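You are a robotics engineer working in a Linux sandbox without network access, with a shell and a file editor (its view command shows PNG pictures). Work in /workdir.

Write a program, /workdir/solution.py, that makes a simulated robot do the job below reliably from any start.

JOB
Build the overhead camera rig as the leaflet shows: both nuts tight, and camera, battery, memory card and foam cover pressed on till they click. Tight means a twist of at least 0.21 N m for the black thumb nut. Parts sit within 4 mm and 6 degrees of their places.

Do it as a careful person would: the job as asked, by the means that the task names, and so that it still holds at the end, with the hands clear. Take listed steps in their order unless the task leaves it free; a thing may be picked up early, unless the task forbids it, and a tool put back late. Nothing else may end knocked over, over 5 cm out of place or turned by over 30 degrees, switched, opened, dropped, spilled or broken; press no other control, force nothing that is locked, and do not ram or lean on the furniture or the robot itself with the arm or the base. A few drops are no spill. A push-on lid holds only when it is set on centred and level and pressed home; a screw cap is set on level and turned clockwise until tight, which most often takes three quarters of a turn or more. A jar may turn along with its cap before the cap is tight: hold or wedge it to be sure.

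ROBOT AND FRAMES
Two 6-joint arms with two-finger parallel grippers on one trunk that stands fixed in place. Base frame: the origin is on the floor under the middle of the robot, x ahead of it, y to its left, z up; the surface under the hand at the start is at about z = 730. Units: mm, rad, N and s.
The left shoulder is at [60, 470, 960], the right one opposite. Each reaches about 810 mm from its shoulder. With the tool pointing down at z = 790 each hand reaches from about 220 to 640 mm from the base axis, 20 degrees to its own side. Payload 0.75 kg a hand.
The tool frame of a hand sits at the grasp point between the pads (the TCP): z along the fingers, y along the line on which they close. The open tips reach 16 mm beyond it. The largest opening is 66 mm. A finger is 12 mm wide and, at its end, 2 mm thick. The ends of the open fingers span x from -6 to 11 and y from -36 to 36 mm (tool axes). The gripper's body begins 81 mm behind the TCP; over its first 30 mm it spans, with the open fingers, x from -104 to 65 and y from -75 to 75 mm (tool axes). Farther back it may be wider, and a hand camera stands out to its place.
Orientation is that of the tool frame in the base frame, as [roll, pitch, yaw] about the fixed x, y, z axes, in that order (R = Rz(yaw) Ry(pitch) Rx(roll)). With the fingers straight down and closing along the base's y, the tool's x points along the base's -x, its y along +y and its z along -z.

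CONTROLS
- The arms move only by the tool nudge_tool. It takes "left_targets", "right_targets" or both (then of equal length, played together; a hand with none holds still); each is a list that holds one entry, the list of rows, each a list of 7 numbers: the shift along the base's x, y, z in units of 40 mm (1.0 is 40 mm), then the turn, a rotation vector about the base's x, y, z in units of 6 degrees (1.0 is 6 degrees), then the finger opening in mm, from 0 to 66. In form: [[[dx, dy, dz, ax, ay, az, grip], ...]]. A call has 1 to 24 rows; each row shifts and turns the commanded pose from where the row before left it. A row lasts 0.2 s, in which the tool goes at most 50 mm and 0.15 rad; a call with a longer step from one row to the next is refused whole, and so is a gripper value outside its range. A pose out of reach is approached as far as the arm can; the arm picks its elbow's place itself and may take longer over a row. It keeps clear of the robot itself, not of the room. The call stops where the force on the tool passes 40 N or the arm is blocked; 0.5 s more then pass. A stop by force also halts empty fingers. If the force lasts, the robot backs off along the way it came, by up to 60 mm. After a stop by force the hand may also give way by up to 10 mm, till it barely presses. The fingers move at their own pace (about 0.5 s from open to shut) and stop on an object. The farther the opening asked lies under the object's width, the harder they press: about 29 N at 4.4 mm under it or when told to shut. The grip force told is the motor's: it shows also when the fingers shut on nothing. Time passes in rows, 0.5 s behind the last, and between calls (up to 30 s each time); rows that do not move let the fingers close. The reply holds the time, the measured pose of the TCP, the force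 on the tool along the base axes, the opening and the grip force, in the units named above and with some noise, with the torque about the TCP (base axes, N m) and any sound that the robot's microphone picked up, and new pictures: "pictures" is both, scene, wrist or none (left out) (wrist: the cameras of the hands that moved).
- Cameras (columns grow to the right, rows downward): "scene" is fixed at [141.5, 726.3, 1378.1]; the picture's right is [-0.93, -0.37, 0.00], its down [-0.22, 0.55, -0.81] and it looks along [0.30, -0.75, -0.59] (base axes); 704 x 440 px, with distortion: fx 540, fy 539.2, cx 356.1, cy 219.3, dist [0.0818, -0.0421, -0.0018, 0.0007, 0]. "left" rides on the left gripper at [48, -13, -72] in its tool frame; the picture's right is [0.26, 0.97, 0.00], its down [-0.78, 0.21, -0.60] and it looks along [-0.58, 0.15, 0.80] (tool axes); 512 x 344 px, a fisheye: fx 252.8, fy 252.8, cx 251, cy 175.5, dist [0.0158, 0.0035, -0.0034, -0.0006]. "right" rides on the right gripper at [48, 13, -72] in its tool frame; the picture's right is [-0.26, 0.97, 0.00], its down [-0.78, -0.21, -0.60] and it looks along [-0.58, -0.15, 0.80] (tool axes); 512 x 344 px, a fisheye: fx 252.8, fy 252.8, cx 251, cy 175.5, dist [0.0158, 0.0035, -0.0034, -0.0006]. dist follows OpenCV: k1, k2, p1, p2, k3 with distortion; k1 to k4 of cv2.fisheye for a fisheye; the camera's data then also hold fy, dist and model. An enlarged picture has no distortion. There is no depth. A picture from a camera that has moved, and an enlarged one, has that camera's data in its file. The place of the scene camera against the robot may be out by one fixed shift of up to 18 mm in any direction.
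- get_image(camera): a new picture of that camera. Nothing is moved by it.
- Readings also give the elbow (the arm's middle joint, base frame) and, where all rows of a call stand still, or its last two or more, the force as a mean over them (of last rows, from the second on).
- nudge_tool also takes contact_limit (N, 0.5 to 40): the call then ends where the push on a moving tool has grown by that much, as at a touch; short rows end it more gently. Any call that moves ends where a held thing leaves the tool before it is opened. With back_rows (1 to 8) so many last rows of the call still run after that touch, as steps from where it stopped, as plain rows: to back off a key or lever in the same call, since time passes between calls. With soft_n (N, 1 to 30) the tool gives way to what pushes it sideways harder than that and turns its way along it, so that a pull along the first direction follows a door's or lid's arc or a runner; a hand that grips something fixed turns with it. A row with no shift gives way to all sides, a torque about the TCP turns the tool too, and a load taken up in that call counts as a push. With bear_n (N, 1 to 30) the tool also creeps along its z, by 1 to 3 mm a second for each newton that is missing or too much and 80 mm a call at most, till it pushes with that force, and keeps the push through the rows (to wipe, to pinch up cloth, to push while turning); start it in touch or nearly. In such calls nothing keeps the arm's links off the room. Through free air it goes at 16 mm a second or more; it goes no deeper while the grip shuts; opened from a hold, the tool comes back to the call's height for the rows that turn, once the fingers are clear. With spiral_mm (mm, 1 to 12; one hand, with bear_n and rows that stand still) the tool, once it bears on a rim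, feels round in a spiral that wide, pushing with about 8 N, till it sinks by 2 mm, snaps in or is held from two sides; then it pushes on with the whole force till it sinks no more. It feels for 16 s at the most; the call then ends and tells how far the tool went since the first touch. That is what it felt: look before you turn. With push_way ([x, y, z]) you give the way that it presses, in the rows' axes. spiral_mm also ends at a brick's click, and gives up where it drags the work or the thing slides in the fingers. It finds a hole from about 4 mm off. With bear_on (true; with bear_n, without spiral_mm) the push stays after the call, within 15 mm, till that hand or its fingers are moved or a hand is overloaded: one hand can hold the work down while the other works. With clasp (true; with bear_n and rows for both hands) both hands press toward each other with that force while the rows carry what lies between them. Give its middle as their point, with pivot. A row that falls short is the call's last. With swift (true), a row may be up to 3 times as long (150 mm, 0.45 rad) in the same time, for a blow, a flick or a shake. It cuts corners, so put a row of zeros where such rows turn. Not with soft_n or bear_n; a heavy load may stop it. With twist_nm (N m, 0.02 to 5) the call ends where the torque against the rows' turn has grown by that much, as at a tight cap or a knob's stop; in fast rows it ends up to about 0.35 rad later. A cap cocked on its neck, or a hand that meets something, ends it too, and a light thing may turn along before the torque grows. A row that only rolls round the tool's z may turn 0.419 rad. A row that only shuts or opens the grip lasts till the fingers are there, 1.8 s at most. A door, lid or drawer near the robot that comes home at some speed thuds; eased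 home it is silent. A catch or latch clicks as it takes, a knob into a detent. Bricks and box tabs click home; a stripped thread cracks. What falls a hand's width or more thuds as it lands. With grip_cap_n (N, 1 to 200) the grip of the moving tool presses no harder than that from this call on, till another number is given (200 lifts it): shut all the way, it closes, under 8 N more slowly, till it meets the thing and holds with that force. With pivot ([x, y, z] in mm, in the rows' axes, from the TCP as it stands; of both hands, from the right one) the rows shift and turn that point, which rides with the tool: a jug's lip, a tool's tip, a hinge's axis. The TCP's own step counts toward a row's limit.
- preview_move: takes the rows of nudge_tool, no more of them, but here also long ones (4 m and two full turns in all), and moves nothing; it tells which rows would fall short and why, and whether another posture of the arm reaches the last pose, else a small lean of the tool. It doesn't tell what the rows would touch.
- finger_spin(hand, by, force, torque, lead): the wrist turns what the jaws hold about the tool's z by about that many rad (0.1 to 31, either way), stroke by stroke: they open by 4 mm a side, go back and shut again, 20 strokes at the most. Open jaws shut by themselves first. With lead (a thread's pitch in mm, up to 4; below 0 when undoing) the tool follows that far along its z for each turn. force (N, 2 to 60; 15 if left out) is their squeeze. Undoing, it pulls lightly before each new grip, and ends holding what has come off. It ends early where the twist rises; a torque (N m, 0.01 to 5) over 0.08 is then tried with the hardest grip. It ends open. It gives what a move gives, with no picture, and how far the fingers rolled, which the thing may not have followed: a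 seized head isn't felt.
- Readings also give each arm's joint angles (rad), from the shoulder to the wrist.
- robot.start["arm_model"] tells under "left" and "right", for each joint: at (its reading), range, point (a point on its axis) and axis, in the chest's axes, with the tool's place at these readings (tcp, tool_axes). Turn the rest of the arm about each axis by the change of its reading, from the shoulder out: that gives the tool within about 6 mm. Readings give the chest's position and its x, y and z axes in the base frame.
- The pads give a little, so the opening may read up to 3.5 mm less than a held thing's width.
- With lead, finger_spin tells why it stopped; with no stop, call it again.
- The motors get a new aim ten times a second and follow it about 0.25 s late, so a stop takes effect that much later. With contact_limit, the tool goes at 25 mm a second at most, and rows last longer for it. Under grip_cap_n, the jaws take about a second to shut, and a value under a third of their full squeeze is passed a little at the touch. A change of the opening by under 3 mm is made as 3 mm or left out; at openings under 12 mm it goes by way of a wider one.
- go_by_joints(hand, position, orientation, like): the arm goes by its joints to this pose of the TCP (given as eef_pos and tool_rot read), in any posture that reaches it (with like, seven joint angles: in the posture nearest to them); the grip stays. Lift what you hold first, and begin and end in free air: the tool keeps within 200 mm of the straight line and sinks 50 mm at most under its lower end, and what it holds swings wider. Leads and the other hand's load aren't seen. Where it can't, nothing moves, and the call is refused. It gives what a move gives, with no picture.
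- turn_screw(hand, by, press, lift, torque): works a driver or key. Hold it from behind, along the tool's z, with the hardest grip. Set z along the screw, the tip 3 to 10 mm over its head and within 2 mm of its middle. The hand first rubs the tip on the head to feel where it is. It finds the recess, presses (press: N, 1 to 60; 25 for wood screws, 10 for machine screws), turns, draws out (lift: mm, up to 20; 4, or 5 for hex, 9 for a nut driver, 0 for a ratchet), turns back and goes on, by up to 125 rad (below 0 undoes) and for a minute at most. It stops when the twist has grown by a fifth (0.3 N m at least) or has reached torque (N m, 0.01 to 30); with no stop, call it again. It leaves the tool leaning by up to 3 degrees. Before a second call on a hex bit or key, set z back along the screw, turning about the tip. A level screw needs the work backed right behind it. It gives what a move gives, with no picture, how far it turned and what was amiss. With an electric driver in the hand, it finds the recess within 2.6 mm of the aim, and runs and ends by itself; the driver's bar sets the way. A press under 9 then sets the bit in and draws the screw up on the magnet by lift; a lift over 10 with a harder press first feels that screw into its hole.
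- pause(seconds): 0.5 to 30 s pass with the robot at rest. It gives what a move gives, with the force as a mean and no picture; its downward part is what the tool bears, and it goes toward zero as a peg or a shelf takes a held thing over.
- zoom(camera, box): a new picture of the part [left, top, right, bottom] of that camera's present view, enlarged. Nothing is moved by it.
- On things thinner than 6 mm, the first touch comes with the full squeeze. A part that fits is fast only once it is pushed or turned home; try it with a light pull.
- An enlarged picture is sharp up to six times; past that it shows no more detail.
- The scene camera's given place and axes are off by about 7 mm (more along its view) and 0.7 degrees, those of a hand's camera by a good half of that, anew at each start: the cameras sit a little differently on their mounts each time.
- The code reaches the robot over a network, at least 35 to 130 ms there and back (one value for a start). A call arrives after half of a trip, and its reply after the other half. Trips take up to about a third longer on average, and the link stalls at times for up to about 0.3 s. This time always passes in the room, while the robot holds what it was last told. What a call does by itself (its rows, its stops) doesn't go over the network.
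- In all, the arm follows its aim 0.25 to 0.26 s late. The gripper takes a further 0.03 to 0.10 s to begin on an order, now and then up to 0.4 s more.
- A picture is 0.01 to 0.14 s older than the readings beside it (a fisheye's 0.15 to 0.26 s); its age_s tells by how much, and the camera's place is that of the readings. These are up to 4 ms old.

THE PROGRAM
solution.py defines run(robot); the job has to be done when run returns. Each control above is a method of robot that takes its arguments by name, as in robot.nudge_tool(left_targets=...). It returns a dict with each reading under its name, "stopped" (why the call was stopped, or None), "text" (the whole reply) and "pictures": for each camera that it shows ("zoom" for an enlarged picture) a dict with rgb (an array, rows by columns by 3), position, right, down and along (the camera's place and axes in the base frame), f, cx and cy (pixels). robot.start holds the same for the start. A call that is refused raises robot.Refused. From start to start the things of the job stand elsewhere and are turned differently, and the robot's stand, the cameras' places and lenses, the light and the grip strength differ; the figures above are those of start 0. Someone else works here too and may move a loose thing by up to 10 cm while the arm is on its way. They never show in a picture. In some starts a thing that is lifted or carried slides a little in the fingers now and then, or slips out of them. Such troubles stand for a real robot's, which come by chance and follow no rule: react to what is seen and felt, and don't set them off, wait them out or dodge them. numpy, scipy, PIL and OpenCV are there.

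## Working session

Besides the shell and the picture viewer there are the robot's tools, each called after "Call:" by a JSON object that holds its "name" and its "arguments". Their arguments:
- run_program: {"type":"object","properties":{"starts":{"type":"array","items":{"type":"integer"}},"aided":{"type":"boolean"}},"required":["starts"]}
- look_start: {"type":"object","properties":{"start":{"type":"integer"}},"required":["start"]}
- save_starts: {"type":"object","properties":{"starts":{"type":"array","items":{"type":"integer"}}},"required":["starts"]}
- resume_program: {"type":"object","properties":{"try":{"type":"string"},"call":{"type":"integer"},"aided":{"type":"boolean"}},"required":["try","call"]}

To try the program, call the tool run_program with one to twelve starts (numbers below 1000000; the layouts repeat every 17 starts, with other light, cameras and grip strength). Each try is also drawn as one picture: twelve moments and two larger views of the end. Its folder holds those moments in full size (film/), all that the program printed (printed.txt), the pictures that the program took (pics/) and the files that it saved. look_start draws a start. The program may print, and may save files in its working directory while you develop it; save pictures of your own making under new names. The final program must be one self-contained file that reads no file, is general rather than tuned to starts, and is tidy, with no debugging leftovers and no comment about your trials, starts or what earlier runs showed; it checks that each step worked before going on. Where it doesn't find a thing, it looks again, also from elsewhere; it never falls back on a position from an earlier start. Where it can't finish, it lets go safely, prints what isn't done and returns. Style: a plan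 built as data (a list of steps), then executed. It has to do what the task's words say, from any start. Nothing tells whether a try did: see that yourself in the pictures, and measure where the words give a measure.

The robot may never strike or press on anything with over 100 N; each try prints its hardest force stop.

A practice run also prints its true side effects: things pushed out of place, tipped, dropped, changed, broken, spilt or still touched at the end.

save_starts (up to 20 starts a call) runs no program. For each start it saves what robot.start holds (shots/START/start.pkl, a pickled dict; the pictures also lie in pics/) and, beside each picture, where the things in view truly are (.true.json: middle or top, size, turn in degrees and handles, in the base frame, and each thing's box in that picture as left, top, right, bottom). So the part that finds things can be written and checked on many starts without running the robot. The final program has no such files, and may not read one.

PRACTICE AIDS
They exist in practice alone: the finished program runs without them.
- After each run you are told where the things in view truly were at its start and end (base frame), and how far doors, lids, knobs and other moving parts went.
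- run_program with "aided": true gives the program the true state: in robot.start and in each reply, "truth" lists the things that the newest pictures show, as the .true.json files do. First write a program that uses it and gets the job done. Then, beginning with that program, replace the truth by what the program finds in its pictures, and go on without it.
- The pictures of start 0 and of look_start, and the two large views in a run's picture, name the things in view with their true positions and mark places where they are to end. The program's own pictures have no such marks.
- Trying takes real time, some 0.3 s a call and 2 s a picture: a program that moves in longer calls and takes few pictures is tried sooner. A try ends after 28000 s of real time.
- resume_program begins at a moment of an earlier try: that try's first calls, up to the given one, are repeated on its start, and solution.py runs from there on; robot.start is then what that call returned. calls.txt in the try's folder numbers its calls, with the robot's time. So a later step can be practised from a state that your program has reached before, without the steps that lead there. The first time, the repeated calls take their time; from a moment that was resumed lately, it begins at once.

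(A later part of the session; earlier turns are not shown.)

View /workdir/runs/058_start223/film.png

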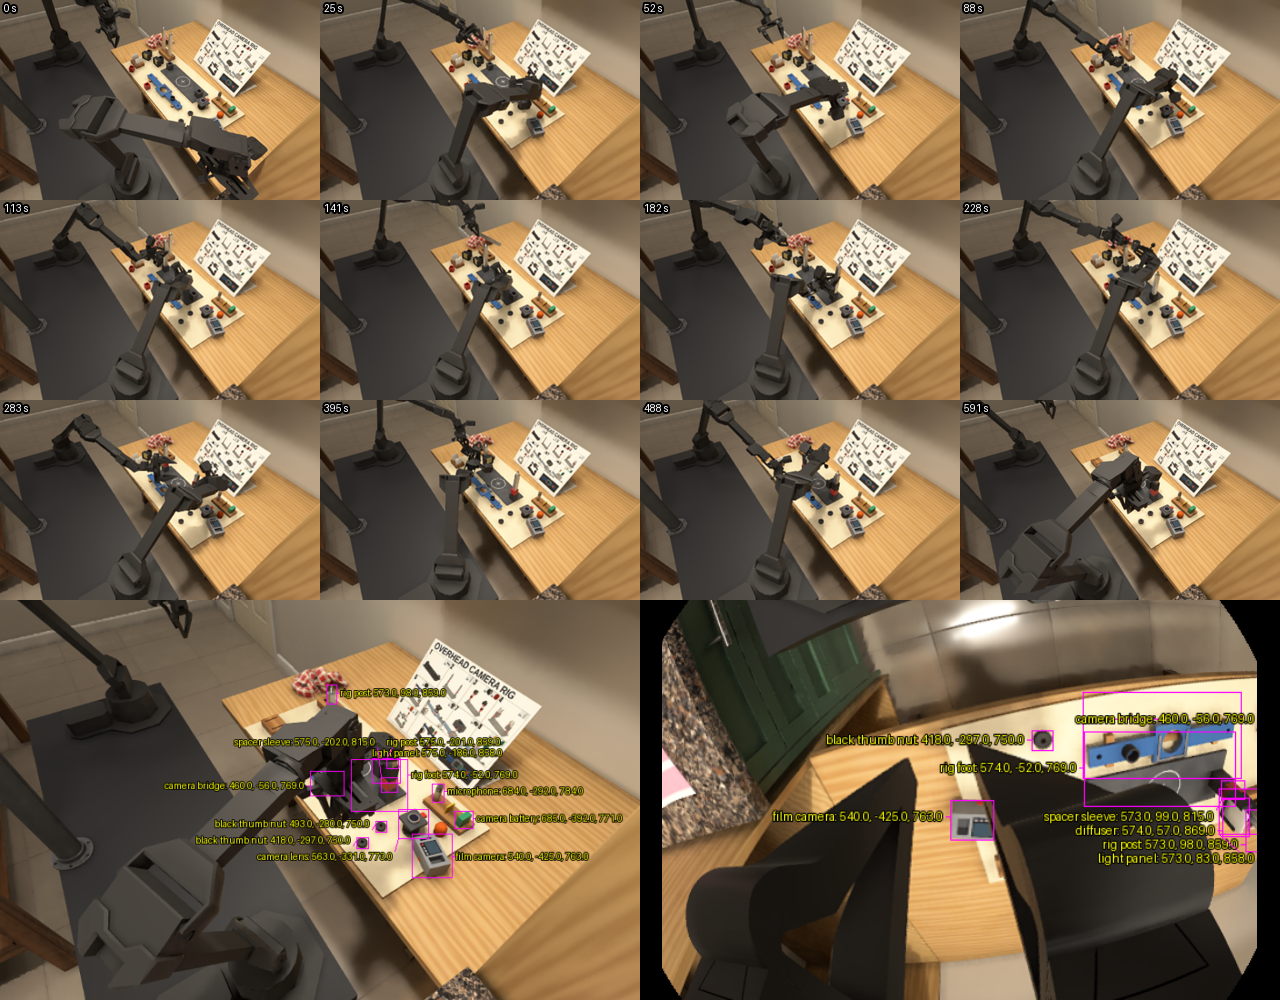

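View /workdir/runs/058_start176/film.png

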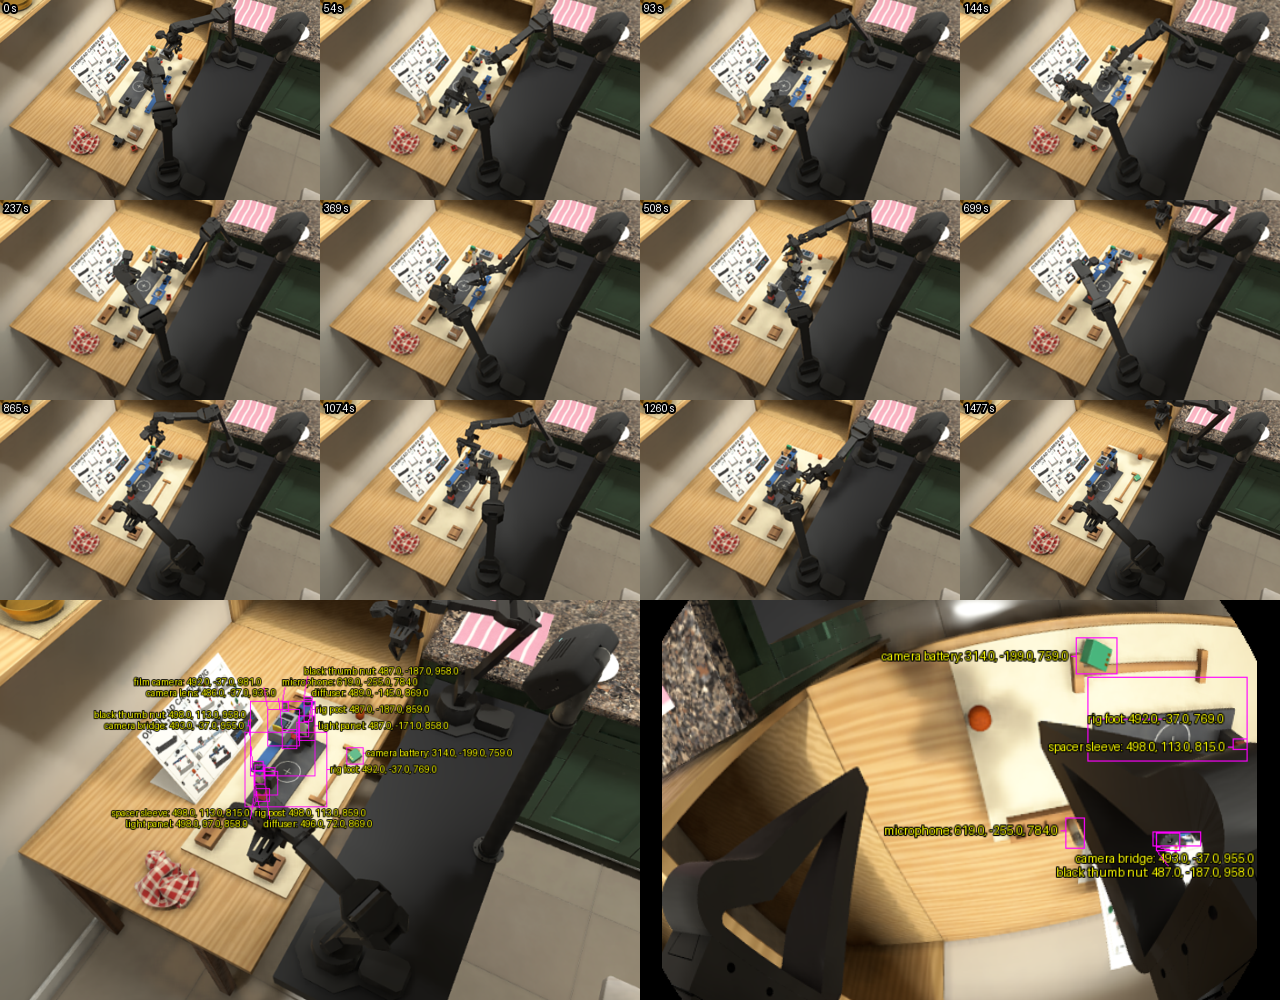

